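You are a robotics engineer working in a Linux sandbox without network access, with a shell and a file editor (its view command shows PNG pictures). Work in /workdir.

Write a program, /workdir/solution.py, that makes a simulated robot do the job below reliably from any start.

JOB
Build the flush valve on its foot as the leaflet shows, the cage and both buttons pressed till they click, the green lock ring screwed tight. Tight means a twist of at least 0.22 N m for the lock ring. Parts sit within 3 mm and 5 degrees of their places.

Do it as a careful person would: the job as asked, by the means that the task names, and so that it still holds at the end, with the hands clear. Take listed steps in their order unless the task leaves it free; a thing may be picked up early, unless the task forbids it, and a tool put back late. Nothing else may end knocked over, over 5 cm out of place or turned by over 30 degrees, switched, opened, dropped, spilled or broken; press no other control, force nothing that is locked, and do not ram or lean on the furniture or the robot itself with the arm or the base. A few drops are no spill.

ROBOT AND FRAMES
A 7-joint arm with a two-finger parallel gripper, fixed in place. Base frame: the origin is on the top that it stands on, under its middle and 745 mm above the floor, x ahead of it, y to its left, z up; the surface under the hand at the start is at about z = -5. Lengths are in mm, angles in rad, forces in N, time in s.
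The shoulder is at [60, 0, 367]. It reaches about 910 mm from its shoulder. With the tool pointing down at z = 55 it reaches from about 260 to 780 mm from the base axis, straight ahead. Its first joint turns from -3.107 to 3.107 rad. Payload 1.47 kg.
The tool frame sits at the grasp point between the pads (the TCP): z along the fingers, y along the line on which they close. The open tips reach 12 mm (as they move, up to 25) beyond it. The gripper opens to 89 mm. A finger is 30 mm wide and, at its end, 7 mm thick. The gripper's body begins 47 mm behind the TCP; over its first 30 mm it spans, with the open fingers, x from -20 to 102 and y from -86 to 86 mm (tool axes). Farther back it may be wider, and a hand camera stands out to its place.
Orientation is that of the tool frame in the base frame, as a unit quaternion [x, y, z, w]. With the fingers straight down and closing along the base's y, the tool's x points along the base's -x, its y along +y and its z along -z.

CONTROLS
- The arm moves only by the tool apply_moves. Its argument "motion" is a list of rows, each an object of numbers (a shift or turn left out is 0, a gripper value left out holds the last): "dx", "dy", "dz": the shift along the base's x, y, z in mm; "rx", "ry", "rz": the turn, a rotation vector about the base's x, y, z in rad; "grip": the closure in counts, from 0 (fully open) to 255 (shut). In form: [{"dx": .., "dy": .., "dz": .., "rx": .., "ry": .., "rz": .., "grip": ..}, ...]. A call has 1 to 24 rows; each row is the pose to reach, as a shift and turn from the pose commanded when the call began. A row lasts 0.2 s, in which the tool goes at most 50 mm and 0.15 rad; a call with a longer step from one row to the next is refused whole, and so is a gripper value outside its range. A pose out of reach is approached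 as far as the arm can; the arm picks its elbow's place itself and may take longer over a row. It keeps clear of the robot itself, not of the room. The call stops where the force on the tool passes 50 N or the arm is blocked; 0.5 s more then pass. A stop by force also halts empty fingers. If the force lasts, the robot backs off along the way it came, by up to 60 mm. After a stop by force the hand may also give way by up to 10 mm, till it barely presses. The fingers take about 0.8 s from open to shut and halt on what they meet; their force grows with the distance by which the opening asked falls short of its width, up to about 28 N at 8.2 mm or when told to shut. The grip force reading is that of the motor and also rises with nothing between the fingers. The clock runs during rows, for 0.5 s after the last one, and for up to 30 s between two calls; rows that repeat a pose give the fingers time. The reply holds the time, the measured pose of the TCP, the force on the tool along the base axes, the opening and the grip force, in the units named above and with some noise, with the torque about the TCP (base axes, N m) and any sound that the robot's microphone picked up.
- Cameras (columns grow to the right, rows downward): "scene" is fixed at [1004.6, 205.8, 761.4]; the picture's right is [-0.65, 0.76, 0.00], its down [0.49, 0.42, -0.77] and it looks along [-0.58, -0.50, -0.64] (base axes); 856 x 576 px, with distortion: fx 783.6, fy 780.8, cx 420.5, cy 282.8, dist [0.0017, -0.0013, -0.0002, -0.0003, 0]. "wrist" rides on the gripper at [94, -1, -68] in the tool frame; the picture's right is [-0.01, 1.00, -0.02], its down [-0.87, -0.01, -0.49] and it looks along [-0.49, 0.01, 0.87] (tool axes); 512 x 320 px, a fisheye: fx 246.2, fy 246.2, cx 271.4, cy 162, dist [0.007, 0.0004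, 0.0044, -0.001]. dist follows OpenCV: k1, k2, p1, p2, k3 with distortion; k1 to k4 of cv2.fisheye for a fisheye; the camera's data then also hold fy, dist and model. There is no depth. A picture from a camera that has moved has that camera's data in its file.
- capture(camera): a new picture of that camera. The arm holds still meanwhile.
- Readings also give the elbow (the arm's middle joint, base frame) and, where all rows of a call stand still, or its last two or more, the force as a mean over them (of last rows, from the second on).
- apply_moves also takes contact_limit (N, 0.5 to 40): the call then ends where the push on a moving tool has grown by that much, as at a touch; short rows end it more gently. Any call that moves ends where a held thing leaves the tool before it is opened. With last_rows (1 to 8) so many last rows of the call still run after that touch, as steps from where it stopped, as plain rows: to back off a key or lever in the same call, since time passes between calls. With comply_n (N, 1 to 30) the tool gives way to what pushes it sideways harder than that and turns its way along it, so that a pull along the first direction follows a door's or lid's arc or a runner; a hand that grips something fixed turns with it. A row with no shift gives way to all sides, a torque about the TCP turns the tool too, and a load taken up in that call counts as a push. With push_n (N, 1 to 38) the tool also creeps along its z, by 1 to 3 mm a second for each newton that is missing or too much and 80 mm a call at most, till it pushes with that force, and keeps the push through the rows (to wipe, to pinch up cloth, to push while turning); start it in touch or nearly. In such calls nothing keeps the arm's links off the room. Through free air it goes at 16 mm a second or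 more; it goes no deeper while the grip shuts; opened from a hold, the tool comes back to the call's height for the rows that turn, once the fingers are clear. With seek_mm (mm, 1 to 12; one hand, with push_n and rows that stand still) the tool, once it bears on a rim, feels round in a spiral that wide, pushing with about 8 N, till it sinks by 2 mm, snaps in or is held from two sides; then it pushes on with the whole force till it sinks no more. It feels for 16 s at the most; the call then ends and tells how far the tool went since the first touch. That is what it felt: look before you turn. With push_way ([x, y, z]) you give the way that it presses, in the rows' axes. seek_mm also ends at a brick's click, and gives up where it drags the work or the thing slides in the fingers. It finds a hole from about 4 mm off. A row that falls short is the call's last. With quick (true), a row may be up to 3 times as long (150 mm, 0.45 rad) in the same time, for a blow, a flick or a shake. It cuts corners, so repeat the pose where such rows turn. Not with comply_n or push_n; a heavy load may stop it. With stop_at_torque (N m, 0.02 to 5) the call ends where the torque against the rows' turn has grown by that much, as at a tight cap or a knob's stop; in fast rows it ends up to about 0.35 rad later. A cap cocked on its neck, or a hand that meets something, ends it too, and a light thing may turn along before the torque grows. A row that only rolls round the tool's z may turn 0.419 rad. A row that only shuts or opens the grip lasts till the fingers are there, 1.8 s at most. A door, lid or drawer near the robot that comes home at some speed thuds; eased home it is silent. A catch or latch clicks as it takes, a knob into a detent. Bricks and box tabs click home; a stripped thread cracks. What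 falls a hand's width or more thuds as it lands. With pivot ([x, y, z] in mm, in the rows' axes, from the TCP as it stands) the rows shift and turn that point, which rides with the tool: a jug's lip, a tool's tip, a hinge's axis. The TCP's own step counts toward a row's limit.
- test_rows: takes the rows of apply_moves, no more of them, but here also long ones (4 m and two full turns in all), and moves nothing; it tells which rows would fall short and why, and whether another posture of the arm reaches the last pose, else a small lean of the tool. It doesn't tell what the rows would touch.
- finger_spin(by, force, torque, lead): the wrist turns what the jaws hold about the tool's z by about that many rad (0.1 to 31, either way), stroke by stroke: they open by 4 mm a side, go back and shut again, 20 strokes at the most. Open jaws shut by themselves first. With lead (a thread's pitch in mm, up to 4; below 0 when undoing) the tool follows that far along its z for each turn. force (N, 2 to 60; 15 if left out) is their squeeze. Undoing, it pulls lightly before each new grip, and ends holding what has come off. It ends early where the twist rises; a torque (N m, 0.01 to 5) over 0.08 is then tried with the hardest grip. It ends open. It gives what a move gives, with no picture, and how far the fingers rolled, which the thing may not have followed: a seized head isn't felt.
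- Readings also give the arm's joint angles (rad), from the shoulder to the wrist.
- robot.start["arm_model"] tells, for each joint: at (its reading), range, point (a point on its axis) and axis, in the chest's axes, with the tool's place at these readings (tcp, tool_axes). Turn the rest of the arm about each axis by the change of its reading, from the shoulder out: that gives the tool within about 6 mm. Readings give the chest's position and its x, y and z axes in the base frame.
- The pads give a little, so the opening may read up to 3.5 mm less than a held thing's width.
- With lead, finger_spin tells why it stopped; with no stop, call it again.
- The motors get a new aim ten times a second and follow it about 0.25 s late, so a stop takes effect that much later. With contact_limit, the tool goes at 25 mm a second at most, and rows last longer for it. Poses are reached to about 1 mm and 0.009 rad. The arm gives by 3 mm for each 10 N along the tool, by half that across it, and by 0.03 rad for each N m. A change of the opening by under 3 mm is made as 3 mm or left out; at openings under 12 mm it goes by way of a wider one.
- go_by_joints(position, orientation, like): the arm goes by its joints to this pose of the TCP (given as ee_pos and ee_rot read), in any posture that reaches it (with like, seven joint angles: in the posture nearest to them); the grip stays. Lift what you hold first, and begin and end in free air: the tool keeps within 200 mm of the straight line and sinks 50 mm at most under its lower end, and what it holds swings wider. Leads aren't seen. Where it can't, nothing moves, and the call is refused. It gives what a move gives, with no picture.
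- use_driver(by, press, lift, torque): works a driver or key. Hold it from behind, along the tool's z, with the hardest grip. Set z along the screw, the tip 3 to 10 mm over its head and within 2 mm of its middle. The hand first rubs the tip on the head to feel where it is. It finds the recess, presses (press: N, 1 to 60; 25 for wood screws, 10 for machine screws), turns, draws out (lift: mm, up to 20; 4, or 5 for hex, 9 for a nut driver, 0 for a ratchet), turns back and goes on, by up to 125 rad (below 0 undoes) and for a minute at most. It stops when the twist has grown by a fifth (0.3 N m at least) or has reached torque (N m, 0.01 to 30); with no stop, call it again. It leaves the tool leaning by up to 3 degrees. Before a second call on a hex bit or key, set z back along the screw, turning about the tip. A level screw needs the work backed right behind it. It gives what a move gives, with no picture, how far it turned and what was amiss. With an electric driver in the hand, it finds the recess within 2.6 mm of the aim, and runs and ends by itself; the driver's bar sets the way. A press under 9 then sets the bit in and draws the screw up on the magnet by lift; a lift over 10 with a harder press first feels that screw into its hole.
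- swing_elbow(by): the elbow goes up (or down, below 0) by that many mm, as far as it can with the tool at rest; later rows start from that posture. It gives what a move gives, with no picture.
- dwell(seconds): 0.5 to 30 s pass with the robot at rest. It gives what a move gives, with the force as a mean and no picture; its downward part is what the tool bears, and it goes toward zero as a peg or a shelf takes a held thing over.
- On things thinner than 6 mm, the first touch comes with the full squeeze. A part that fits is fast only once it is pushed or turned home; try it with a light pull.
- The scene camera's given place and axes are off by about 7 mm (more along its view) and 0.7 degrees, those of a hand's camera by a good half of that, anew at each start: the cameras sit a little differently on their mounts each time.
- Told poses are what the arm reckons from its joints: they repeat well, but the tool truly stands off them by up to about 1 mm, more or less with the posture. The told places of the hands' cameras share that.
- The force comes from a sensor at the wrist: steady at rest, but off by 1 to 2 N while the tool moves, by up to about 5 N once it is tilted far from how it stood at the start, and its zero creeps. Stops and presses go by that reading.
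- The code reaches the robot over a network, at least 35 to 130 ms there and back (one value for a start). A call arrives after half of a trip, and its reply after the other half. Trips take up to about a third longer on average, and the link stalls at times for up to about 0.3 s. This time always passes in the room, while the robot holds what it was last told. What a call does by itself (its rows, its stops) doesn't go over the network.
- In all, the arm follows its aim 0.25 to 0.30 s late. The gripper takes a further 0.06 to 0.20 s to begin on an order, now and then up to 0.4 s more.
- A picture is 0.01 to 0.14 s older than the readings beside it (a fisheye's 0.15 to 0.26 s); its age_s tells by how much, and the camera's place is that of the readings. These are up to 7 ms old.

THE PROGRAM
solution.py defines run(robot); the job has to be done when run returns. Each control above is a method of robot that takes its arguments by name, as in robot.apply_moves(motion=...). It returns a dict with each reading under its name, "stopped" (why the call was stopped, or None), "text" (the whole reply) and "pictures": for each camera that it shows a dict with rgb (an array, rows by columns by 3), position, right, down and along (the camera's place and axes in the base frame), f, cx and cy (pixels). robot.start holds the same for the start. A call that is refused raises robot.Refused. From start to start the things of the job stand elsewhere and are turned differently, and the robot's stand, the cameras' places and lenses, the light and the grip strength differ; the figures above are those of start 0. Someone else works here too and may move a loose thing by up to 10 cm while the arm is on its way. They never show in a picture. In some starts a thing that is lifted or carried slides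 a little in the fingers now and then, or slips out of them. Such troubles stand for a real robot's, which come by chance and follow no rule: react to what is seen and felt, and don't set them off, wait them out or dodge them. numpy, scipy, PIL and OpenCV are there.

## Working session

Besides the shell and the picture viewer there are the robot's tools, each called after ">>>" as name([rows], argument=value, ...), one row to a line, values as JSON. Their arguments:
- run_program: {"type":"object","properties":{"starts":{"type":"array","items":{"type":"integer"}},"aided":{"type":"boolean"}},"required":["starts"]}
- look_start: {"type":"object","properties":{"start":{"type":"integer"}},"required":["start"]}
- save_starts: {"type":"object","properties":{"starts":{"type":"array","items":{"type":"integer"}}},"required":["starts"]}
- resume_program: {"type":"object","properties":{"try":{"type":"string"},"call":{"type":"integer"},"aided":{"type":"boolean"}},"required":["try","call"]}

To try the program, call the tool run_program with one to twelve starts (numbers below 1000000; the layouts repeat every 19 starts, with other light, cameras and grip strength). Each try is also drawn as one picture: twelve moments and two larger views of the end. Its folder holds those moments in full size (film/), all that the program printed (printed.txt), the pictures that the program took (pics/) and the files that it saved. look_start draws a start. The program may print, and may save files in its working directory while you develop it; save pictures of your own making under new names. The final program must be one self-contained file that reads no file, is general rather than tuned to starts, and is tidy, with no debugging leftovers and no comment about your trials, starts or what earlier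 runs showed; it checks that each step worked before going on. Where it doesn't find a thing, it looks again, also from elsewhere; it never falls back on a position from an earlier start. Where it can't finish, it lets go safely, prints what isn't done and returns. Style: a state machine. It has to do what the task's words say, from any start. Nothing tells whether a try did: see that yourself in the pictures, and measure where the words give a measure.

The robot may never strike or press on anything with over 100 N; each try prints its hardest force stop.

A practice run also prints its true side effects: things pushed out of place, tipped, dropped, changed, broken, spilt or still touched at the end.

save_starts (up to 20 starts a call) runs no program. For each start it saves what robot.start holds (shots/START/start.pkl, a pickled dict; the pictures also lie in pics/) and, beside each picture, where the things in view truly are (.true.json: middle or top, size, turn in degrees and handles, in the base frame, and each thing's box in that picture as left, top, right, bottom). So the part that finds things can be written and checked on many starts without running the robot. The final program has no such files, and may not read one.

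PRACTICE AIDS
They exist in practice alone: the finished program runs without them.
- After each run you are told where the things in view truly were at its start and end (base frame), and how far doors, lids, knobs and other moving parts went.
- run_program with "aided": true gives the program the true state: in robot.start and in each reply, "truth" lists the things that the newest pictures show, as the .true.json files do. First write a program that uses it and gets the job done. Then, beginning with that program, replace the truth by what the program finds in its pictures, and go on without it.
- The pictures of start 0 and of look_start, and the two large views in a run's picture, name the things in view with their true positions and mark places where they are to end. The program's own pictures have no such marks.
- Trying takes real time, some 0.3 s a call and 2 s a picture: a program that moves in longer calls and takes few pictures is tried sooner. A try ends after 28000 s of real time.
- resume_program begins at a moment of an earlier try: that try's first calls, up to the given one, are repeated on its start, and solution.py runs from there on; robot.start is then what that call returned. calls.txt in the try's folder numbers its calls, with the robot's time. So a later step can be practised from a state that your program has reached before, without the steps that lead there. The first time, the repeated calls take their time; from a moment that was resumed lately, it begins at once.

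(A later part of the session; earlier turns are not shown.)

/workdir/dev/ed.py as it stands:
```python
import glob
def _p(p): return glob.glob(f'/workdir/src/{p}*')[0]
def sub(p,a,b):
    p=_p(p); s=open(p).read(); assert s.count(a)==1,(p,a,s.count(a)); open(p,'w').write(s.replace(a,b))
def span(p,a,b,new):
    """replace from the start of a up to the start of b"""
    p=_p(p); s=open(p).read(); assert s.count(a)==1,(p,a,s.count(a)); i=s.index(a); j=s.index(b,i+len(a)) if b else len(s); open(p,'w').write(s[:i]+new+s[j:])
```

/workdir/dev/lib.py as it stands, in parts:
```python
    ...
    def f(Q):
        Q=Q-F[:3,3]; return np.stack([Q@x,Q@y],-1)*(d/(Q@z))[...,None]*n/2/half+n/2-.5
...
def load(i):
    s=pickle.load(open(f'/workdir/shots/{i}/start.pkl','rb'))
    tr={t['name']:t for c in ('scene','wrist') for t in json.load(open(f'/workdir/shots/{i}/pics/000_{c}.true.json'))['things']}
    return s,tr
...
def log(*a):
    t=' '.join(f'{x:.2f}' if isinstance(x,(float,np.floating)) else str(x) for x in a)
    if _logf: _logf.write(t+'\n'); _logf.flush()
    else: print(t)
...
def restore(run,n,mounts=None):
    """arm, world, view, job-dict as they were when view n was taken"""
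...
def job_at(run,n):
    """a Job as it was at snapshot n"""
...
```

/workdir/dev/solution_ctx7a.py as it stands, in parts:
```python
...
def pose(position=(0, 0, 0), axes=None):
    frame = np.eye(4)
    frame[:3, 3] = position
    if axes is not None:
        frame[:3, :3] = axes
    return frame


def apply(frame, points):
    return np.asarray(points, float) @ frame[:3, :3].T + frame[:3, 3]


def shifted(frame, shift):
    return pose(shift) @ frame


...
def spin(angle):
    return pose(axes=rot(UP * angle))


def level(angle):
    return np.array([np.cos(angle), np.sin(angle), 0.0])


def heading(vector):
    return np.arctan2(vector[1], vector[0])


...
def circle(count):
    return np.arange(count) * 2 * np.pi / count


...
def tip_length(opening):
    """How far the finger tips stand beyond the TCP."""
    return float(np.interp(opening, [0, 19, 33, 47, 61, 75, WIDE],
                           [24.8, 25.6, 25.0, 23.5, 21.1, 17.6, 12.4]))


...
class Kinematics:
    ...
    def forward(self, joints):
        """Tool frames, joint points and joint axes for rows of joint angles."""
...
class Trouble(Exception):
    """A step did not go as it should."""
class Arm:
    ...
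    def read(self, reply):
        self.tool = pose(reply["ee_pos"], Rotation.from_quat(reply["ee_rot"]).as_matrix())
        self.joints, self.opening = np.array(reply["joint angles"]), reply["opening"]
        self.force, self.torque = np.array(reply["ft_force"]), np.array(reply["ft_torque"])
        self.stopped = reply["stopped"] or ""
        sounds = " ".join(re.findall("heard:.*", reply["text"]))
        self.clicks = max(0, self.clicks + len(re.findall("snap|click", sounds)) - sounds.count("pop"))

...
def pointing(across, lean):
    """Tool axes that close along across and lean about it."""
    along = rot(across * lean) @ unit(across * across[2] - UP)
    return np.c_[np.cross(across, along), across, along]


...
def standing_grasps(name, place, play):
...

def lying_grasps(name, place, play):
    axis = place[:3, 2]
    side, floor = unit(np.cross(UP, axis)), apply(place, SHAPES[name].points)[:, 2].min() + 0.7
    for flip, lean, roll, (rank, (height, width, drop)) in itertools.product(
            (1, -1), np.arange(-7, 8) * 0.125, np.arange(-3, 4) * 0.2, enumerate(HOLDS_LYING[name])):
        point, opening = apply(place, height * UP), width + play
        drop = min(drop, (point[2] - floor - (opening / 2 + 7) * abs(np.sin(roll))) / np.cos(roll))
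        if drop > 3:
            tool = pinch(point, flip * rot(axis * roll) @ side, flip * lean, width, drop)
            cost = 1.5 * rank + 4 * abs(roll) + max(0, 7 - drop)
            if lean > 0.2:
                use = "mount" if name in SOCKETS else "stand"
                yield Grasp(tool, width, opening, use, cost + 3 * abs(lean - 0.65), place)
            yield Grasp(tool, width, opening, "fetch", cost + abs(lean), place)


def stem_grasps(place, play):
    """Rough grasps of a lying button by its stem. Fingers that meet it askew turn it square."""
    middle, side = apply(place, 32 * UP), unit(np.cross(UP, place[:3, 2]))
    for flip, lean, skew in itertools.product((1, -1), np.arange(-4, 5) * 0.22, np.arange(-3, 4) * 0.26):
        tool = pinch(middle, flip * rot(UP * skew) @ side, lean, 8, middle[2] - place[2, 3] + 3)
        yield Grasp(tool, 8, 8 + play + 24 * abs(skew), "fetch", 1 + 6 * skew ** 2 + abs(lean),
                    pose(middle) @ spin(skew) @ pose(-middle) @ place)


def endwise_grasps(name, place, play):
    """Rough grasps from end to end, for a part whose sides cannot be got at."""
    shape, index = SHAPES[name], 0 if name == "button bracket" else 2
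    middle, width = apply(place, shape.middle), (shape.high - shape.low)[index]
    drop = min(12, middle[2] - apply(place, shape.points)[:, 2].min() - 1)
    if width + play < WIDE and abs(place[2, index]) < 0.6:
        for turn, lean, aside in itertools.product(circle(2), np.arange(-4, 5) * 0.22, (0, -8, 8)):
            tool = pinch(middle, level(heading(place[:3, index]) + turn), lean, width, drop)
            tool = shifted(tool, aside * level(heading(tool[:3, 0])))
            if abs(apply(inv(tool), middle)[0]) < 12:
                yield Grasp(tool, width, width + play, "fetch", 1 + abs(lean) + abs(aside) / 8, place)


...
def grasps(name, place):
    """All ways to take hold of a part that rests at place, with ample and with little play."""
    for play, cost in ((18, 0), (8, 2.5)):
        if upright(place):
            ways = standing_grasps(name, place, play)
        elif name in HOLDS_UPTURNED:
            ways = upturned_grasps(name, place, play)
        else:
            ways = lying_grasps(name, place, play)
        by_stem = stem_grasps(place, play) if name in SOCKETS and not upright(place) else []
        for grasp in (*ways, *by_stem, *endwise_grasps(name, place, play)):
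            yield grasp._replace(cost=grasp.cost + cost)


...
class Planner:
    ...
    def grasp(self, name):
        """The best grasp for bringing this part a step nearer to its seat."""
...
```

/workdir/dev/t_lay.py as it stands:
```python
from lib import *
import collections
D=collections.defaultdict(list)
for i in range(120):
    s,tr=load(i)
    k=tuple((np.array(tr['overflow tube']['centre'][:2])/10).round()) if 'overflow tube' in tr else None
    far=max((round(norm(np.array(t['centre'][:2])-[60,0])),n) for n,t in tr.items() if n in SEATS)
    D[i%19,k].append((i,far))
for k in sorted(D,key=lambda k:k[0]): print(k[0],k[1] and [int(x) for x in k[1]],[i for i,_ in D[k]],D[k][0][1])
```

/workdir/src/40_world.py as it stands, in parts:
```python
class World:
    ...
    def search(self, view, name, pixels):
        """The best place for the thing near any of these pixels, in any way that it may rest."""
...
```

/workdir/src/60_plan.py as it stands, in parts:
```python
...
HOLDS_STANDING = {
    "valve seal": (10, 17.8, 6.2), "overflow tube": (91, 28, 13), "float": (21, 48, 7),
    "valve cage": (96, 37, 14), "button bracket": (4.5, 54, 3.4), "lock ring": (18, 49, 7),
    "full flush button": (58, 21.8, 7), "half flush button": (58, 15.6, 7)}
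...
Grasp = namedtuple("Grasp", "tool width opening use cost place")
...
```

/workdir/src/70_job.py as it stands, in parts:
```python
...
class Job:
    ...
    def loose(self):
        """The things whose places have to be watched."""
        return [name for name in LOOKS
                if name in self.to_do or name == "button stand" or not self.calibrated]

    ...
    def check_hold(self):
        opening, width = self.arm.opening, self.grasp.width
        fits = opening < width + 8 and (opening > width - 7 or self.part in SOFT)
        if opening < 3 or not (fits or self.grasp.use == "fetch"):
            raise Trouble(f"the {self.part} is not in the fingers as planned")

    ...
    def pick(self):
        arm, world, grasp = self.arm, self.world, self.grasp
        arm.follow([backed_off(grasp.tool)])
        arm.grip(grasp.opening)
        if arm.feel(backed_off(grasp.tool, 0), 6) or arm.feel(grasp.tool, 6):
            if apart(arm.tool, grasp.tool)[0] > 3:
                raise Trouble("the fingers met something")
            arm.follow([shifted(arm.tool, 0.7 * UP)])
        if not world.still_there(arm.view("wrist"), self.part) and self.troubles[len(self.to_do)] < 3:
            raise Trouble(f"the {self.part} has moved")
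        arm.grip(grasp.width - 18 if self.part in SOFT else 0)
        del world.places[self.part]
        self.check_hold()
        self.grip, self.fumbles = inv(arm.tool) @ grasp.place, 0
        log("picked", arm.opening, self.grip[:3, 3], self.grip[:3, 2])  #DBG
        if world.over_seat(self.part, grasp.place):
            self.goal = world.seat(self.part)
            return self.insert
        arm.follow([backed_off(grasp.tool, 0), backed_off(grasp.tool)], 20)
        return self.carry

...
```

```bash
cd /workdir && for r in 024_start6 048_start14 049_start44; do echo "## $r"; grep -B5 -A2 "passed its limit" runs/$r/log.txt | cut -c1-300 | sed 's/; the commanded pose.*//' ; done; cat dev/ih.py; ./py ih.py 060_start310:38 060_start310:47 060_start310:49 060_start310:82
```

```text
## 024_start6
== insert ['valve seal'] call 38 cpu 31
   # 39 apply {'contact_limit': 5, 'n': 21} 95.10 [315.2, -260.7, 95.7] F [0.1, 0.0, 0.1] o 15.70 stopped in row 11: TOUCH
feel [-0.11  0.02 27.94]
   # 40 apply {'contact_limit': 5, 'n': 13} 96.30 [315.3, -261.0, 95.6] F [0.3, -0.2, 0.5] o 15.90 stopped in row 3: TOUCH
feel [-0.01 -0.28 27.84]
   # 41 apply {'push_n': 35, 'seek_mm': 4, 'n': 3} 105.70 [320.1, -256.8, 95.6] F [-0.2, 1.2, 1.9] o 15.10 mean force: [-1.86, 0.0, 8.26] / the tool went since the first touch: [4.7, 4.2, -0.1] / stops so far: 1, the hardest at 50 N / stopped in row 3: the force on the tool passed its limit at 50 N 
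seek [ 4.72  3.97 27.85]
   # 42 apply {'contact_limit': 5, 'n': 13} 106.90 [320.2, -257.3, 95.8] F [0.4, 0.0, 0.0] o 15.90 stops so far: 1, the hardest at 50 N / stopped in row 3: TOUCH
## 048_start14
== insert ['valve seal'] call 78 cpu 26
   # 79 apply {'contact_limit': 5, 'n': 21} 160.00 [239.6, -303.6, 90.4] F [-0.8, -0.2, -4.7] o 17.20 stopped in row 9: TOUCH
feel [-0.31 -0.25 33.77]
   # 80 apply {'contact_limit': 5, 'n': 15} 161.40 [240.0, -304.1, 89.9] F [0.5, -1.4, -2.6] o 17.20 stopped in row 4: TOUCH
feel [ 0.13 -0.79 33.27]
   # 81 apply {'push_n': 35, 'seek_mm': 4, 'n': 3} 170.70 [240.1, -303.2, 55.1] F [0.3, 0.1, 0.6] o 17.20 mean force: [0.61, 0.97, 9.06] / the tool went since the first touch: [-0.1, 0.8, -34.1] / stops so far: 1, the hardest at 50 N / stopped in row 3: the force on the tool passed its limit at 50 N
seek [ 0.18  0.15 -1.53]
   # 82 apply {'contact_limit': 5, 'n': 2} 172.00 [240.1, -303.2, 55.1] F [0.5, 0.2, 0.6] o 17.20 stops so far: 1, the hardest at 50 N / stopped in row 2: TOUCH
## 049_start44
   press [ 0.1  0.1 -1.8] [-0.9  0.3 16.8]
   # 235 apply {'n': 2} 619.30 [402.4, 39.3, 121.4] F [-1.6, 0.6, 20.8] o 36.70 
   press [ 0.1  0.1 -1.8] [-1.6  0.6 20.8]
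   # 236 apply {'n': 2} 620.40 [402.3, 39.3, 121.2] F [-3.4, 0.8, 27.6] o 36.70 
   press [ 0.   0.1 -2. ] [-3.4  0.8 27.6]
   # 237 apply {'n': 2} 621.40 [401.7, 39.2, 119.9] F [-1.0, -0.3, 2.1] o 36.70 stops so far: 1, the hardest at 58 N / stopped in row 2: the force on the tool passed its limit at 58 N (the readings are from after the stop)
   press [-0.6  0.  -3.3] [-1.  -0.3  2.1]
TROUBLE press ['valve cage'] the valve cage does not click 
--
   press [ 0.1  0.6 -1.4] [ 0.9  1.  24.8]
   # 253 apply {'n': 2} 653.20 [402.7, 39.5, 119.7] F [-4.2, 2.0, 34.8] o 36.70 stops so far: 1, the hardest at 58 N
   press [ 0.2  0.6 -1.4] [-4.2  2.  34.8]
   # 254 apply {'n': 2} 654.20 [402.7, 39.5, 119.7] F [-3.0, 1.7, 39.3] o 36.70 stops so far: 1, the hardest at 58 N
   press [ 0.2  0.6 -1.4] [-3.   1.7 39.3]
   # 255 apply {'n': 2} 655.80 [402.6, 39.6, 121.1] F [-0.8, 0.2, 3.8] o 36.70 stops so far: 2, the hardest at 58 N / stopped in row 2: the force on the tool passed its limit at 53 N (the readings are from after the stop)
   press [0.1 0.7 0. ] [-0.8  0.2  3.8]
TROUBLE press ['valve cage'] the valve cage does not click 
--
   press [ 0.4  1.  -1.5] [-5.4  3.6 27. ]
   # 314 apply {'n': 2} 791.60 [402.6, 39.7, 119.8] F [-5.5, 3.6, 34.9] o 36.70 stops so far: 2, the hardest at 58 N
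   press [ 0.4  1.  -1.6] [-5.5  3.6 34.9]
   # 315 apply {'n': 2} 792.70 [402.6, 39.7, 119.8] F [-3.5, 2.8, 40.7] o 36.70 stops so far: 2, the hardest at 58 N
   press [ 0.4  1.  -1.6] [-3.5  2.8 40.7]
   # 316 apply {'n': 2} 793.80 [402.5, 39.3, 119.9] F [-0.3, -0.4, 1.9] o 36.70 stops so far: 3, the hardest at 58 N / stopped in row 2: the force on the tool passed its limit at 57 N (the readings are from after the stop)
   press [ 0.3  0.6 -1.5] [-0.3 -0.4  1.9]
TROUBLE press ['valve cage'] the valve cage does not click 
"""ih.py RUN:n ... in-hand fit overlays"""
from lib import *
ims=[]
for x in sys.argv[1:]:
    R,n=x.split(':'); a,w,v,d=restore(R,n); name=d['job']['to_do'][0]; g=d['job']['grip']
    f=find_in_hand(v,name,a.tool,a.tool@g,.25); t=d['truth'].get(name); print(x,t and (t['centre']-apply(f.frame,SHAPES[name].middle),t['tilt']),np.degrees(np.arccos(f.frame[2,2].clip(-1,1))))
    for T in (a.tool@g,f.frame):
        im=cv2.resize(v.rgb[:,:,::-1].astype(np.uint8),None,fx=1.5,fy=1.5,interpolation=cv2.INTER_CUBIC); draw(im,v,SHAPES[name],T,sc=1.5); im=im[80:,200:600].copy(); cv2.putText(im,x[-6:],(8,28),0,.9,(0,0,255),2); ims.append(im)
sheet(ims,4,'../v/a.png')
in hand 0.60 [ 0.97 -0.87  0.  ] slid 0.49 [3.33 0.93] 
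060_start310:38 None 0.22402985196747202
in hand 0.47 [ 1.62 -1.91  0.  ] slid 0.50 [13.93  0.7 ] 
060_start310:47 None 0.22233129166500437
in hand 0.67 [0.39 0.18 0.  ] slid 0.62 [4.35 3.11] 
060_start310:49 None 0.3666726907301269
in hand 0.83 [0.55 0.17 0.  ] slid 0.84 [0.27 3.13] 
060_start310:82 None 0.25863304124318603
```

View /workdir/v/a.png

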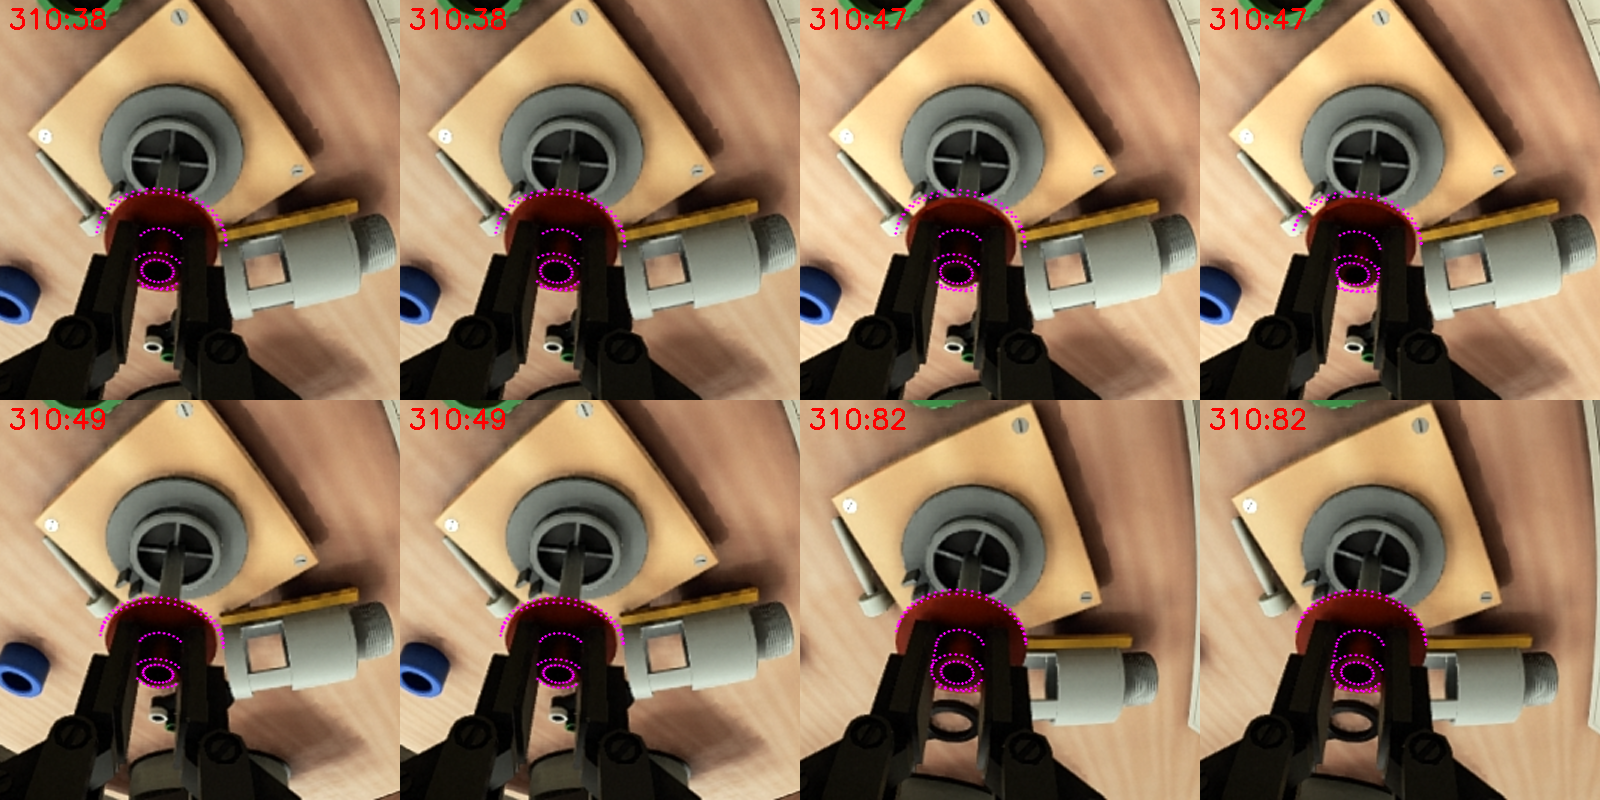

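```bash
cd /workdir && cat > dev/t_sq.py <<'EOF'
import lib,re
from lib import *
lib.log=lambda *a:None
rows=[]
for R in sorted(glob.glob('/workdir/runs/0[2-6]*')):
    try: L=open(R+'/log.txt').read().split('\n')
    except: continue
    run=R.split('/')[-1]; on=0
    for i,l in enumerate(L):
        if l.startswith('=='): on="['valve seal']" in l
        if l.startswith('   view'): n=int(l.split()[1])
        if on and l.startswith('picked'):
            g=re.search(r"grip': (\d+)",L[i-1]); F=re.search(r' F (\[.*?\])',L[i-1])
            try: a,w,v,d=restore(run,n)
            except: continue
            t=d['truth'].get('valve seal'); rel=None; off=None
            if t:
                yaw=[t[k] for k in t if 'yaw' in k or 'turn' in k][0]
                rel=round((np.degrees(heading(a.tool[:3,1]))-yaw)%180); off=apply(inv(a.tool),t['centre']).round(1)
            rows.append((float(l.split()[1]),run[:3]+run[9:],g and g[1],' '.join(l.split()[2:]),rel,off))
for r in sorted(rows,key=first): print(*r)
EOF
./py t_sq.py
```

```text
14.8 0235 255 [ 0.22 0.02 29.5 ] [ 0. 0. -1.] 180 [ 0.7  0.3 21.6]
15.0 05381 255 [ 0.33 0.18 29.8 ] [ 0. -0. -1.] 0 [ 3.   0.4 21. ]
15.1 0246 255 [-0.11 0.44 29.3 ] [-0.01 0. -1. ] 86 [-0.2  0.2 21.9]
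15.2 060300 255 [-16.1 0.23 29.7 ] [ 0.56 -0.01 -0.83] None None
15.5 060300 255 [-0.48 0.11 29.7 ] [-0. -0. -1.] None None
15.6 04618 255 [ 0.01 0.19 29.3 ] [ 0.01 -0. -1. ] 95 [ 0.7  0.1 22. ]
15.6 060303 255 [-0.02 -0.25 29.8 ] [ 0. -0. -1.] None None
15.7 04615 255 [-16.12 0.21 28.97] [ 0.57 0. -0.82] 176 [-11.4  -0.6  24.3]
15.7 04944 255 [ 0.04 -0.45 29.7 ] [-0. -0. -1.] 86 [ 0.8 -0.5 21.9]
15.7 05344 255 [-0.5 -0.05 29.3 ] [ 0. -0. -1.] 86 [ 0.4 -0.7 21.4]
15.7 060310 255 [ 0.46 -0.02 29.6 ] [ 0. -0. -1.] None None
15.9 0246 255 [ 0.23 0.13 29.3 ] [ 0. 0. -1.] 83 [ 1.2 -0.5 21.5]
15.9 0256 255 [ 0.39 0.01 29.4 ] [-0. -0. -1.] 86 [ 0.9 -0.1 21.9]
15.9 04626 255 [-0.41 -0.34 29.7 ] [-0. 0. -1.] 4 [-0.9  0.7 22.7]
16.4 02511 255 [ 0.33 0.35 29.4 ] [-0. 0. -1.] 6 [ 0.4  0.1 22.3]
16.4 02512 255 [ 0.28 0.23 29.8 ] [-0. 0. -1.] 171 [ 1.2  0.4 21.8]
16.4 04930 255 [-0.08 0.28 29.7 ] [-0. 0. -1.] 6 [ 0.1  0.  22.5]
16.4 05330 255 [-0.47 -0.22 29.4 ] [ 0. -0. -1.] 6 [-0.1 -0.8 22.1]
16.8 0552 255 [ 0.24 -0.74 29.2 ] [ 0. -0. -1.] 98 [-0.8 -0.4 22.9]
17.2 04617 255 [ 0.21 -0.15 29.5 ] [ 0. 0. -1.] 16 [-0.7 -1.  22. ]
17.2 060309 255 [ 0.32 0.2 28.6 ] [-0. -0. -1.] None None
17.3 0230 255 [ 0.24 0.02 29.6 ] [-0. -0. -1.] 136 [ 0.2  0.5 22.7]
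17.3 0575 255 [-0.19 0.18 29.2 ] [ 0.01 -0. -1. ] 15 [ 0.2  0.5 21.6]
17.6 02932 255 [ 0.24 0.03 30. ] [ 0. -0. -1.] 141 [ 1.5 -1.  21.9]
17.6 04633 255 [-0.43 0.26 29.7 ] [ 0. -0. -1.] 13 [-0.9 -0.1 22.5]
17.6 04814 255 [-0.49 0.39 29.9 ] [ 0.01 -0.01 -1. ] 79 [ 0.8 -0.2 21.8]
17.6 04814 255 [ 0.68 -0.07 29.72] [-0. 0. -1.] 77 [-0.2 -1.4 23. ]
17.6 04954 255 [-0.21 -0.57 29.2 ] [ 0. 0.01 -1. ] 72 [ 0.5 -0.4 21.9]
17.6 05354 255 [ 0.05 -0.16 29.6 ] [ 0. 0. -1.] 72 [ 0.7 -0.2 21.9]
17.6 05360 255 [ 0.35 -0.07 29.3 ] [ 0.01 -0. -1. ] 20 [ 1.   1.  21.7]
17.6 05623 255 [-14.35 -0.38 30.41] [ 0.39 0. -0.92] 72 [-10.5  -0.9  23.8]
17.6 05660 255 [ 0.46 -0.37 28.9 ] [ 0. -0. -1.] 170 [ 1.4  0.8 21.2]
17.6 05732 255 [ 0.44 0. 29.5 ] [ 0. -0. -1.] 141 [ 2.  -1.  21.2]
17.6 060304 255 [-0.2 0.2 29.3] [ 0. -0. -1.] None None
17.6 060312 255 [ 0.19 -0.34 29.3 ] [ 0. 0. -1.] None None
17.7 0248 255 [-0.16 0.1 29.3 ] [ 0. -0. -1.] 47 [ 1.  -0.7 21.2]
17.7 0258 255 [-0.39 -0.06 28.9 ] [-0. -0. -1.] 47 [ 0.6 -0.6 22.2]
17.7 02713 255 [-18.37 -0.17 28.3 ] [ 0.72 0. -0.7 ] 141 [-11.8  -0.2  22.9]
17.7 02713 255 [-17.35 -0.21 27.91] [ 0.72 0. -0.7 ] 76 [-11.3   0.7  23.4]
17.7 02713 255 [-18. 0.31 27.87] [ 0.72 0. -0.69] 101 [-12.6   0.3  22.6]
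17.7 04635 255 [ 0.17 -0.27 29.6 ] [ 0. 0. -1.] 72 [ 0.1  0.2 22.8]
17.7 04713 255 [-18.37 -0.2 28.36] [ 0.72 0. -0.69] 141 [-12.7  -0.5  23.4]
17.7 04813 255 [-18.45 0.01 28.8 ] [ 0.72 0. -0.7 ] 141 [-12.4   0.1  24.3]
17.7 04922 255 [ 0.08 0.35 29.4 ] [ 0. 0. -1.] 170 [ 1.   0.9 21.9]
17.7 04930 255 [ 0.19 0.03 29.6 ] [ 0. 0. -1.] 12 [ 0.6  0.1 22.1]
17.7 053117 255 [-0.26 -0.3 29.3 ] [ 0. 0. -1.] 110 [-0.7 -0.7 22. ]
17.7 05413 255 [-17.63 0.69 28.18] [ 0.72 0. -0.7 ] 141 [-11.5   0.2  23.4]
17.7 05413 255 [-0.07 -0.07 29.5 ] [-0. 0. -1.] 80 [ 0.4 -0.7 21.6]
17.7 05416 255 [-8.85 0.21 30.34] [ 0.2 -0. -0.98] 66 [-8.  -0.  24.1]
17.7 060301 255 [ 0.07 -0.06 29. ] [-0. -0. -1.] None None
17.7 060302 255 [ 0.26 -0.73 29.4 ] [-0. -0. -1.] None None
17.7 060307 255 [ 0.03 0.41 29.3 ] [-0. 0. -1.] None None
17.8 0243 255 [-0.12 -0.12 29.6 ] [-0. 0.01 -1. ] 110 [-0.1  0.7 22. ]
17.8 0253 255 [ 0.08 -0.12 29.5 ] [-0. 0.01 -1. ] 107 [ 0.8  0.5 21.8]
17.8 0559 255 [ 0.11 -0.29 29.14] [-0. 0. -1.] 78 [ 1.   0.5 22.2]
17.9 0244 255 [-0.33 -0.16 29. ] [ 0. -0. -1.] 58 [-0.8 -0.4 21.3]
17.9 02510 255 [ 0.15 0.37 29.6 ] [ 0. -0. -1.] 33 [ 0.8  0.8 21.5]
17.9 04943 255 [ 0.18 0.27 29.3 ] [-0. 0. -1.] 120 [-0.4  1.4 22.4]
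17.9 05367 255 [-0.41 -0.33 29.4 ] [-0. 0. -1.] 33 [-1.  -0.2 22.8]
17.9 060308 255 [ 0. -0.04 29.3 ] [ 0. 0. -1.] None None
18.0 0231 255 [-0.08 -0.05 29.3 ] [ 0. 0. -1.] 150 [ 1.1  0.2 21.3]
18.0 0242 255 [ 0.41 0.45 29.4 ] [-0. -0. -1.] 145 [-1.1  1.1 21.8]
18.0 04615 255 [-0.3 -0.06 29.1 ] [ 0. 0. -1.] 56 [-0.   0.3 21.7]
18.0 04813 255 [ 0.36 0.5 29.4 ] [ 0. -0. -1.] 34 [ 0.9  0.8 21.6]
18.0 04923 255 [-0.11 -0.01 29.1 ] [-0. -0. -1.] 58 [-0.3 -0.6 21.3]
18.0 0552 255 [ 0.27 0.56 29.1 ] [ 0. 0. -1.] 145 [-0.9  1.1 21.6]
18.0 060310 255 [ 0.51 0.09 29.1 ] [ 0. 0. -1.] None None
18.1 0249 255 [ 0.21 -0.16 29.6 ] [-0. 0. -1.] 29 [ 1.4 -0.3 22.2]
18.1 0253 255 [-0.33 -0.02 28.8 ] [ 0.01 -0. -1. ] 116 [-0.3  0.2 21.2]
18.1 02714 255 [-17.92 0.14 27.51] [ 0.72 0. -0.69] 28 [-11.8   0.2  21.9]
18.1 04714 255 [-17.61 -0.15 27.77] [ 0.72 0. -0.7 ] 28 [-11.7   0.1  22.1]
18.1 04814 255 [-17.87 0.41 28.42] [ 0.72 -0. -0.69] 29 [-11.2   0.7  23.3]
18.1 05416 255 [-17.65 -0.07 28.19] [ 0.72 -0. -0.7 ] 54 [-11.6  -0.4  22.7]
18.1 05416 255 [-0.15 0.07 29.5 ] [ 0. -0. -1.] 31 [ 0.4  0.3 21.6]
18.1 0559 255 [-0.69 -0.05 29.5 ] [ 0. 0. -1.] 29 [ 0.7 -0.  22. ]
18.1 060305 255 [-0.42 0.34 29.7 ] [ 0. -0. -1.] None None
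18.1 060306 255 [ 0.2 -0.09 29.4 ] [ 0. 0. -1.] None None
22.5 04714 255 [-0.36 -0.02 13.8 ] [ 0. -0. 1.] 100 [  83.2 -137.9 -104.5]
30.3 05413 169 [ 8.01 0.2 16.52] [0.64 0. 0.77] 113 [16.   2.1 14.6]
31.2 05416 169 [ 6.95 0.57 17.44] [ 0.29 -0. 0.96] 48 [ 6.6 -5.1 19. ]
31.2 05416 169 [ 7.53 -0.29 16.71] [0.65 0. 0.76] 126 [12.6  0.1 21.3]
```

```bash
cd /workdir
cat dev/t_plan.py; cat dev/t_near.py; grep -n "def standing_grasps" -A16 src/60_plan.py | head -5; ls runs/060_start309/snap | sort -n | tr '\n' ' '
```

```text
from lib import *
import lib,os
class Fake:
    def __init__(s,st): s.start=st
def setup(i):
    s,tr=load(i); a=Arm(Fake(s)); v=a.view('scene',s); w=World(); w.overview=v
    f=f'/tmp/w{i}.pkl'
    if os.path.exists(f): w.places=pickle.load(open(f,'rb'))
    else:
        w.find_leaflet(v); w.survey(v,list(LOOKS)); pickle.dump(w.places,open(f,'wb'))
    rough=dict(w.places)
    for n,f in rough.items():
        if n in tr and n!='leaflet':
            d=np.r_[tr[n]['centre'][:2]-apply(f,SHAPES[n].middle)[:2],0]; w.put(n,shifted(f,d),1.5)
        else: w.put(n,f,6)
    w.align(v,rough); w.doubt['foot']=.5
    return a,w,Planner(a,w)
def one(i):
    a,w,p=setup(i); out=[]; lib.log=lambda *x: out.append(x); o=f'{i:2d}'
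    t0=time.time()
    for n in SEATS:
        o+=' | '+n.split()[0 if n in SOCKETS else -1][:4]
        for k in range(3):
            if n not in w.places: break
            try: g=p.grasp(n)
            except Trouble as e: o+=' FAIL'; break
            x=out[-1]; o+=f' {g.use[0]}{x[6]:.0f}/{np.degrees(np.arccos(-g.tool[2,2])):.0f}'+(f'w{g.width:.0f}' if g.use=='fetch' or g.width==37 and g.use=='stand' else '')
            c,pl=p.goal(n,g,inv(g.tool)@w.places[n]); w.put(n,pl,1)
            if g.use=='mount': break
        w.put(n,p.seat(n),.5)
    return o+f' {time.time()-t0:.0f}s'
if __name__=='__main__':
    from multiprocessing import Pool
    cv2.setNumThreads(1)
    for r in Pool(2).imap(one,eval(sys.argv[1])): print(r,flush=True)
"""planner coverage for parts dropped next to / on the foot's plate"""
from lib import *
import lib,harness; lib.log=lambda *a:0
def snaps(R):
    out={}
    for f in sorted(glob.glob(f'/workdir/runs/{R}/snap/*'),key=lambda f:int(f.split('/')[-1][:-4])):
        d=pickle.load(open(f,'rb'))
        if d['state']=='approach': out.setdefault(d['job']['to_do'][0],int(f.split('/')[-1][:-4]))
    return out
def one(arg):
    R,name,n=arg; rng=np.random.default_rng(n); j=job_at(R,n); w=j.world; P=j.planner; F=w.places['foot']; S=SHAPES[name]; o=[]; t=time.time()
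    for k in range(N):
        if k:
            ri=rng.integers(len(LOOKS[name].rests)); rest=spin(rng.uniform(0,7))@LOOKS[name].rests[ri]; on=k%4==3 and name not in('valve cage',)
            d=level(rng.uniform(0,7)); g=rng.uniform(0,12)
            for r in range(0,300):
                f=shifted(rest,F[:3,3]+r*d+on*18.5*UP); pts=apply(f,S.points)
                if min(sh.distance(fr,pts+on*7*UP).min() for sh,fr in w.others(name))>(g/2 if on else g): break
            w.put(name,f,1)
        else: ri=on=0
        try:
            G=P.grasp(name); q=P.kinematics.inverse(G.tool)[0]; gp=P.gaps(G.tool[None],q,G.opening,[name])[0]; o.append('%s%d%s%.0f%s'%('^'*on,ri,G.use[0],G.cost,'!%.0f'%gp if gp<-.5 else ''))
        except Trouble: o.append('%s%dNONE'%('^'*on,ri))
    return '%s %-17s %s  %.1fs'%(R[-2:],name,' '.join(o),(time.time()-t)/N)
N=12
if __name__=='__main__':
    from multiprocessing import Pool
    for r in Pool(2).imap(one,[(R,k,n) for R in sys.argv[1:] for k,n in snaps(R).items()]): print(r)
36:def standing_grasps(name, place, play):
37-    height, width, drop = HOLDS_STANDING[name]
38-    turns, leans = circle(24), np.arange(-4, 5) * 0.2
39-    if name in KEYED:
40-        turns = turns[abs(np.cos(turns)) < (0.55 if name == "button bracket" else 0.75)]
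0.pkl 3.pkl 22.pkl 23.pkl 26.pkl 33.pkl 36.pkl 41.pkl 44.pkl 45.pkl 49.pkl 50.pkl 54.pkl 55.pkl 57.pkl 61.pkl 62.pkl 65.pkl 69.pkl 70.pkl 73.pkl 77.pkl 78.pkl 80.pkl 84.pkl 85.pkl 88.pkl 92.pkl 93.pkl 96.pkl 100.pkl 101.pkl 104.pkl 108.pkl 109.pkl 113.pkl 114.pkl 117.pkl 121.pkl 122.pkl 125.pkl 129.pkl 130.pkl 133.pkl 137.pkl 138.pkl 141.pkl 145.pkl 146.pkl 150.pkl 
```

>>> save_starts(starts=[309,400,401,402,403,404,405,406,407,408,409,410,411,412,413,414,415,416,417,418])

```text
shots/309: start.pkl, pics/000_scene.true.json, pics/000_wrist.true.json
shots/400: start.pkl, pics/000_scene.true.json, pics/000_wrist.true.json
shots/401: start.pkl, pics/000_scene.true.json, pics/000_wrist.true.json
shots/402: start.pkl, pics/000_scene.true.json, pics/000_wrist.true.json
shots/403: start.pkl, pics/000_scene.true.json, pics/000_wrist.true.json
shots/404: start.pkl, pics/000_scene.true.json, pics/000_wrist.true.json
shots/405: start.pkl, pics/000_scene.true.json, pics/000_wrist.true.json
shots/406: start.pkl, pics/000_scene.true.json, pics/000_wrist.true.json
shots/407: start.pkl, pics/000_scene.true.json, pics/000_wrist.true.json
shots/408: start.pkl, pics/000_scene.true.json, pics/000_wrist.true.json
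shots/409: start.pkl, pics/000_scene.true.json, pics/000_wrist.true.json
shots/410: start.pkl, pics/000_scene.true.json, pics/000_wrist.true.json
shots/411: start.pkl, pics/000_scene.true.json, pics/000_wrist.true.json
shots/412: start.pkl, pics/000_scene.true.json, pics/000_wrist.true.json
shots/413: start.pkl, pics/000_scene.true.json, pics/000_wrist.true.json
shots/414: start.pkl, pics/000_scene.true.json, pics/000_wrist.true.json
shots/415: start.pkl, pics/000_scene.true.json, pics/000_wrist.true.json
shots/416: start.pkl, pics/000_scene.true.json, pics/000_wrist.true.json
shots/417: start.pkl, pics/000_scene.true.json, pics/000_wrist.true.json
shots/418: start.pkl, pics/000_scene.true.json, pics/000_wrist.true.json
```

```bash
cd /workdir && cat > dev/t_far.py <<'EOF'
"""largest radius at which the planner still finds a grasp"""
from lib import *
import lib,harness; lib.log=lambda *a:0
def one(name):
    j=job_at('060_start309',23); w=j.world; P=j.planner; o=[]
    for n in SEATS: w.places.pop(n,0)
    w.places.pop('button stand',0)
    for yaw in (np.arange(8)*np.pi/4+.1 if name in KEYED or name in SOCKETS else [0]):
        lo,hi,best=700,990,None; rest=spin(yaw-.3)@LOOKS[name].rests[0]
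        while hi-lo>8:
            r=(lo+hi)/2; w.put(name,shifted(rest,(SHOULDER-apply(rest,SHAPES[name].middle))*(1,1,0)+r*level(-.3)+w.table*UP),1)
            try: best=P.grasp(name); lo=r
            except Trouble: hi=r
        o.append('%.0f(%.2f w%.0f)'%(lo,np.arccos(-best.tool[2,2]),best.width))
    return name+' '+' '.join(o)
if __name__=='__main__':
    from multiprocessing import Pool
    for r in Pool(2).imap(one,list(SEATS)): print(r,flush=True)
EOF
time ./py t_far.py
```

```text
valve seal 845(0.80 w18)
overflow tube 868(0.80 w28)
float 845(0.80 w48)
valve cage 840(0.87 w58) 845(0.84 w58) 836(0.60 w37) 890(1.01 w37) 895(0.87 w37) 877(0.92 w37) 831(0.61 w37) 845(0.84 w58)
button bracket 850(0.80 w54) 840(0.80 w54) 850(0.80 w16) 827(0.80 w54) 827(0.80 w54) 840(0.80 w16) 845(0.88 w79) 850(0.80 w54)
lock ring 845(0.80 w49)multiprocessing.pool.RemoteTraceback: 
"""
Traceback (most recent call last):
  File "/workdir/dev/t_far.py", line 12, in one
    try: best=P.grasp(name); lo=r
              ~~~~~~~^^^^^^
  File "/workdir/src/60_plan.py", line 238, in grasp
    + min([15, *map(onward, direct[:6])]))
          ^^^^^^^^^^^^^^^^^^^^^^^^^^^^^^
  File "/workdir/src/60_plan.py", line 224, in onward
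    known[key] = self.goal(name, grasp, grip, grasp.tool)[0]
                 ~~~~~~~~~^^^^^^^^^^^^^^^^^^^^^^^^^^^^^^^
  File "/workdir/src/60_plan.py", line 188, in goal
    places = [self.world.seat(name) @ spin(a) for a in circle(1 if name in KEYED else 24)]
              ~~~~~~~~~~~~~~~^^^^^^
  File "/workdir/src/40_world.py", line 226, in seat
    return self.places["button bracket"] @ pose([*SOCKETS[name], rise])
           ~~~~~~~~~~~^^^^^^^^^^^^^^^^^^
KeyError: 'button bracket'
"""

The above exception was the direct cause of the following exception:

Traceback (most recent call last):
  File "/workdir/dev/t_far.py", line 18, in <module>
    for r in Pool(2).imap(one,list(SEATS)): print(r,flush=True)
             ~~~~~~~~~~~~^^^^^^^^^^^^^^^^^
KeyError: 'button bracket'

real	1m6.885s
user	1m38.798s
sys	0m0.305s
```

>>> save_starts(starts=[421,440,459,478,423,442,461,480,499,518,537,556,434,453,472,491,510,529,548,567])

```text
shots/421: start.pkl, pics/000_scene.true.json, pics/000_wrist.true.json
shots/440: start.pkl, pics/000_scene.true.json, pics/000_wrist.true.json
shots/459: start.pkl, pics/000_scene.true.json, pics/000_wrist.true.json
shots/478: start.pkl, pics/000_scene.true.json, pics/000_wrist.true.json
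shots/423: start.pkl, pics/000_scene.true.json, pics/000_wrist.true.json
shots/442: start.pkl, pics/000_scene.true.json, pics/000_wrist.true.json
shots/461: start.pkl, pics/000_scene.true.json, pics/000_wrist.true.json
shots/480: start.pkl, pics/000_scene.true.json, pics/000_wrist.true.json
shots/499: start.pkl, pics/000_scene.true.json, pics/000_wrist.true.json
shots/518: start.pkl, pics/000_scene.true.json, pics/000_wrist.true.json
shots/537: start.pkl, pics/000_scene.true.json, pics/000_wrist.true.json
shots/556: start.pkl, pics/000_scene.true.json, pics/000_wrist.true.json
shots/434: start.pkl, pics/000_scene.true.json, pics/000_wrist.true.json
shots/453: start.pkl, pics/000_scene.true.json, pics/000_wrist.true.json
shots/472: start.pkl, pics/000_scene.true.json, pics/000_wrist.true.json
shots/491: start.pkl, pics/000_scene.true.json, pics/000_wrist.true.json
shots/510: start.pkl, pics/000_scene.true.json, pics/000_wrist.true.json
shots/529: start.pkl, pics/000_scene.true.json, pics/000_wrist.true.json
shots/548: start.pkl, pics/000_scene.true.json, pics/000_wrist.true.json
shots/567: start.pkl, pics/000_scene.true.json, pics/000_wrist.true.json
```

```bash
cd /workdir && cat > dev/e2.py <<'EOF'
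from ed import *
sub('60','turns, leans = circle(24), np.arange(-4, 5) * 0.2','turns, leans = circle(24), np.arange(-7, 8) * 0.2')
sub('60','(1, -1), np.arange(-7, 8) * 0.125,','(1, -1), np.arange(-9, 10) * 0.125,')
sub('60','if lean > 0.2:','if 0.2 < lean < 0.9:')
sub('60','''    for flip, lean, skew in itertools.product((1, -1), np.arange(-4, 5) * 0.22, np.arange(-3, 4) * 0.26):
''','''    for flip, lean, skew in itertools.product(
            (1, -1), np.arange(-5, 6) * 0.22, np.arange(-3, 4) * 0.26):
''')
sub('60','circle(2), np.arange(-4, 5) * 0.22, (0, -8, 8)','circle(2), np.arange(-5, 6) * 0.22, (0, -8, 8)')
sub('60','''            yield grasp._replace(cost=grasp.cost + cost)
''','''            sprawled = grasp.use == "fetch" and grasp.tool[2, 2] > -0.58
            yield grasp._replace(cost=grasp.cost + cost + 3 * sprawled)
''')
sub('70','''        del world.places[self.part]
        self.check_hold()
''','''        oval = self.part in SOFT and grasp.use == "mount" and 3 < arm.opening < grasp.width - 0.8
        if oval and self.troubles[len(self.to_do)] < PATIENCE - 4:
            raise Trouble(f"the {self.part} is squeezed out of round from this side")
        del world.places[self.part]
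        self.check_hold()
''')
EOF
./py e2.py; sed -i "s/    w.places.pop('button stand',0)/    w.places.pop('button stand',0)\n    if name in SOCKETS: w.put('button bracket',w.seat('button bracket'),1)/" dev/t_far.py; time ./py t_far.py; sed -i 's/for i in range(120):/import os\nfor i in sorted(map(int,os.listdir("..\/shots"))):/; s/^for k in sorted(D,key=lambda k:k\[0\]): print/for k in sorted(D,key=lambda k:k[0]):\n  if len(D[k])<5 or k[0] in(3,5,16): print/' dev/t_lay.py; ./py t_lay.py
```

```text
valve seal 850(1.00 w18)
overflow tube 872(1.00 w28)
float 850(1.00 w48)
valve cage 840(0.87 w58) 845(0.84 w58) 836(0.60 w37) 890(1.01 w37) 899(1.16 w37) 877(0.92 w37) 831(0.61 w37) 845(0.84 w58)
button bracket 854(1.00 w54) 850(1.00 w54) 850(0.80 w16) 831(1.00 w54) 831(1.00 w54) 850(1.20 w16) 845(0.88 w79) 854(1.00 w54)
lock ring 850(1.00 w49)
half flush button 845(0.88 w8) 845(0.88 w8) 850(0.88 w63) 854(0.89 w16) 872(0.87 w16) 845(0.88 w8) 850(0.88 w63) 845(0.88 w8)
full flush button 845(0.88 w8) 845(0.88 w8) 850(0.88 w63) 854(0.89 w22) 872(0.87 w22) 845(0.88 w8) 850(0.88 w63) 845(0.88 w8)
3 [14, -49] [3, 41, 98, 117, 402, 440, 459, 478] (744, 'lock ring')
3 [11, 31] [22, 60, 79] (673, 'valve seal')
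3 [31, -11] [421] (673, 'valve seal')
5 [22, 10] [5, 24, 62, 81, 100, 119, 404, 423, 442, 480, 499, 518, 556] (711, 'valve cage')
5 [53, 46] [43, 537] (662, 'overflow tube')
5 [87, -35] [309, 461] (887, 'overflow tube')
6 [54, 14] [44] (522, 'valve seal')
10 [55, -3] [67, 409] (756, 'half flush button')
11 [56, -9] [30] (762, 'half flush button')
16 [48, 10] [16, 529] (724, 'half flush button')
16 [49, -3] [35, 54, 415, 434, 567] (649, 'valve seal')
16 [50, -10] [73, 111, 453, 472, 491, 510] (715, 'valve seal')
16 [33, -37] [92, 548] (656, 'valve seal')
real	2m8.618s
user	3m38.450s
sys	0m0.326s
```

```bash
cd /workdir && cat > dev/e3.py <<'EOF'
from ed import *
sub('60','turns, leans = circle(24), np.arange(-7, 8) * 0.2','turns, leans = circle(24), np.arange(-4, 5) * 0.2')
sub('60','(1, -1), np.arange(-9, 10) * 0.125,','(1, -1), np.arange(-7, 8) * 0.125,')
sub('60','if 0.2 < lean < 0.9:','if lean > 0.2:')
sub('60','(1, -1), np.arange(-5, 6) * 0.22, np','(1, -1), np.arange(-4, 5) * 0.22, np')
sub('60','circle(2), np.arange(-5, 6) * 0.22, (0, -8, 8)','circle(2), np.arange(-4, 5) * 0.22, (0, -8, 8)')
sub('60','''            sprawled = grasp.use == "fetch" and grasp.tool[2, 2] > -0.58
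            yield grasp._replace(cost=grasp.cost + cost + 3 * sprawled)
''','''            yield grasp._replace(cost=grasp.cost + cost)
''')
sub('60','''def lying_grasps(name, place, play):
''','''def stretched_grasps(name, place, play):
    """Grasps with the very tips, for a standing part at the end of the arm's reach."""
    height, width, drop = HOLDS_STANDING[name]
    top = SHAPES[name].high[2] - 4 if name not in KEYED else height
    room = top - 2 if height > 15 else top - height + drop
    for flip, depth in itertools.product((1, -1), (2, 4, 6)):
        axes = pointing(flip * level(heading(place[:3, 3] - SHOULDER) - np.pi / 2), flip * 0.95)
        aside = min(10, (room + depth * axes[2, 2]) / abs(axes[2, 0]) - 15) * np.sign(axes[2, 0])
        tool = pose(apply(place, top * UP) - axes @ [aside, 0, tip_length(width) - depth], axes)
        yield Grasp(tool, width, width + play, "fetch", 14 - depth, place)


def lying_grasps(name, place, play):
''')
sub('60','ways = standing_grasps(name, place, play)','ways = *standing_grasps(name, place, play), *stretched_grasps(name, place, play)')
EOF
./py e3.py; sed -i 's/while hi-lo>8/while hi-lo>3/; s/lo,hi,best=700,990/lo,hi,best=820,910/; s/list(SEATS))/["valve seal","overflow tube","float","lock ring","button bracket"])/' dev/t_far.py; time ./py t_far.py; cat > dev/t_r.py <<'EOF'
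from lib import *
from scipy.optimize import minimize
k=Kinematics(load(309)[0])
f=lambda q:-norm(k.forward([0,1.2,0,q[0],0,q[1],0])[0][0,:3,3]-SHOULDER)
r=minimize(f,[.5,0]); print(r.x,-r.fun,k.low,k.high)
EOF
./py t_r.py
```

```text
valve seal 851(0.95 w18)
overflow tube 890(0.95 w28)
float 859(0.95 w48)
lock ring 857(0.95 w49)
button bracket 857(0.95 w54) 851(0.95 w54) 848(0.80 w16) 834(0.95 w54) 831(0.95 w54) 840(0.80 w16) 845(0.88 w79) 854(0.95 w54)
[0.4  0.08] 907.0678322167715 [-3.05 -2.02 -3.05 -0.05 -3.05 -1.66 -3.05] [3.05 2.06 3.05 3.16 3.05 3.11 3.05]
real	0m25.362s
user	0m29.953s
sys	0m0.260s
```

```bash
cd /workdir && cat > dev/e4.py <<'EOF'
from ed import *
s=open('/workdir/src/60_plan.py').read(); a=s.index('def stretched_grasps'); b=s.index('def lying_grasps')
s=s[:a]+'''def stretched_grasps(name, place, play):
    """Grasps with the very tips, for a tall part that stands at the end of the arm's reach."""
    top, width = apply(place, (SHAPES[name].high[2] - 4) * UP), HOLDS_STANDING[name][1]
    for flip, aside, depth in itertools.product((1, -1), (5, 10), (0, 2, 4, 6)):
        axes = pointing(flip * level(heading(top - SHOULDER) - np.pi / 2), flip * 0.95)
        tool = pose(top - axes @ [aside * np.sign(axes[2, 0]), 0, tip_length(width) - depth], axes)
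        yield Grasp(tool, width, width + play, "fetch", 16 - depth, place)


'''+s[b:]
open('/workdir/src/60_plan.py','w').write(s)
EOF
./py e4.py; ./py t_far.py
```

```text
valve seal 845(0.80 w18)
overflow tube 890(0.95 w28)
float 859(0.95 w48)
lock ring 859(0.95 w49)
button bracket 868(0.95 w54) 862(0.95 w54) 851(0.95 w54) 845(0.95 w54) 842(0.95 w54) 840(0.80 w16) 857(0.95 w54) 865(0.95 w54)
```

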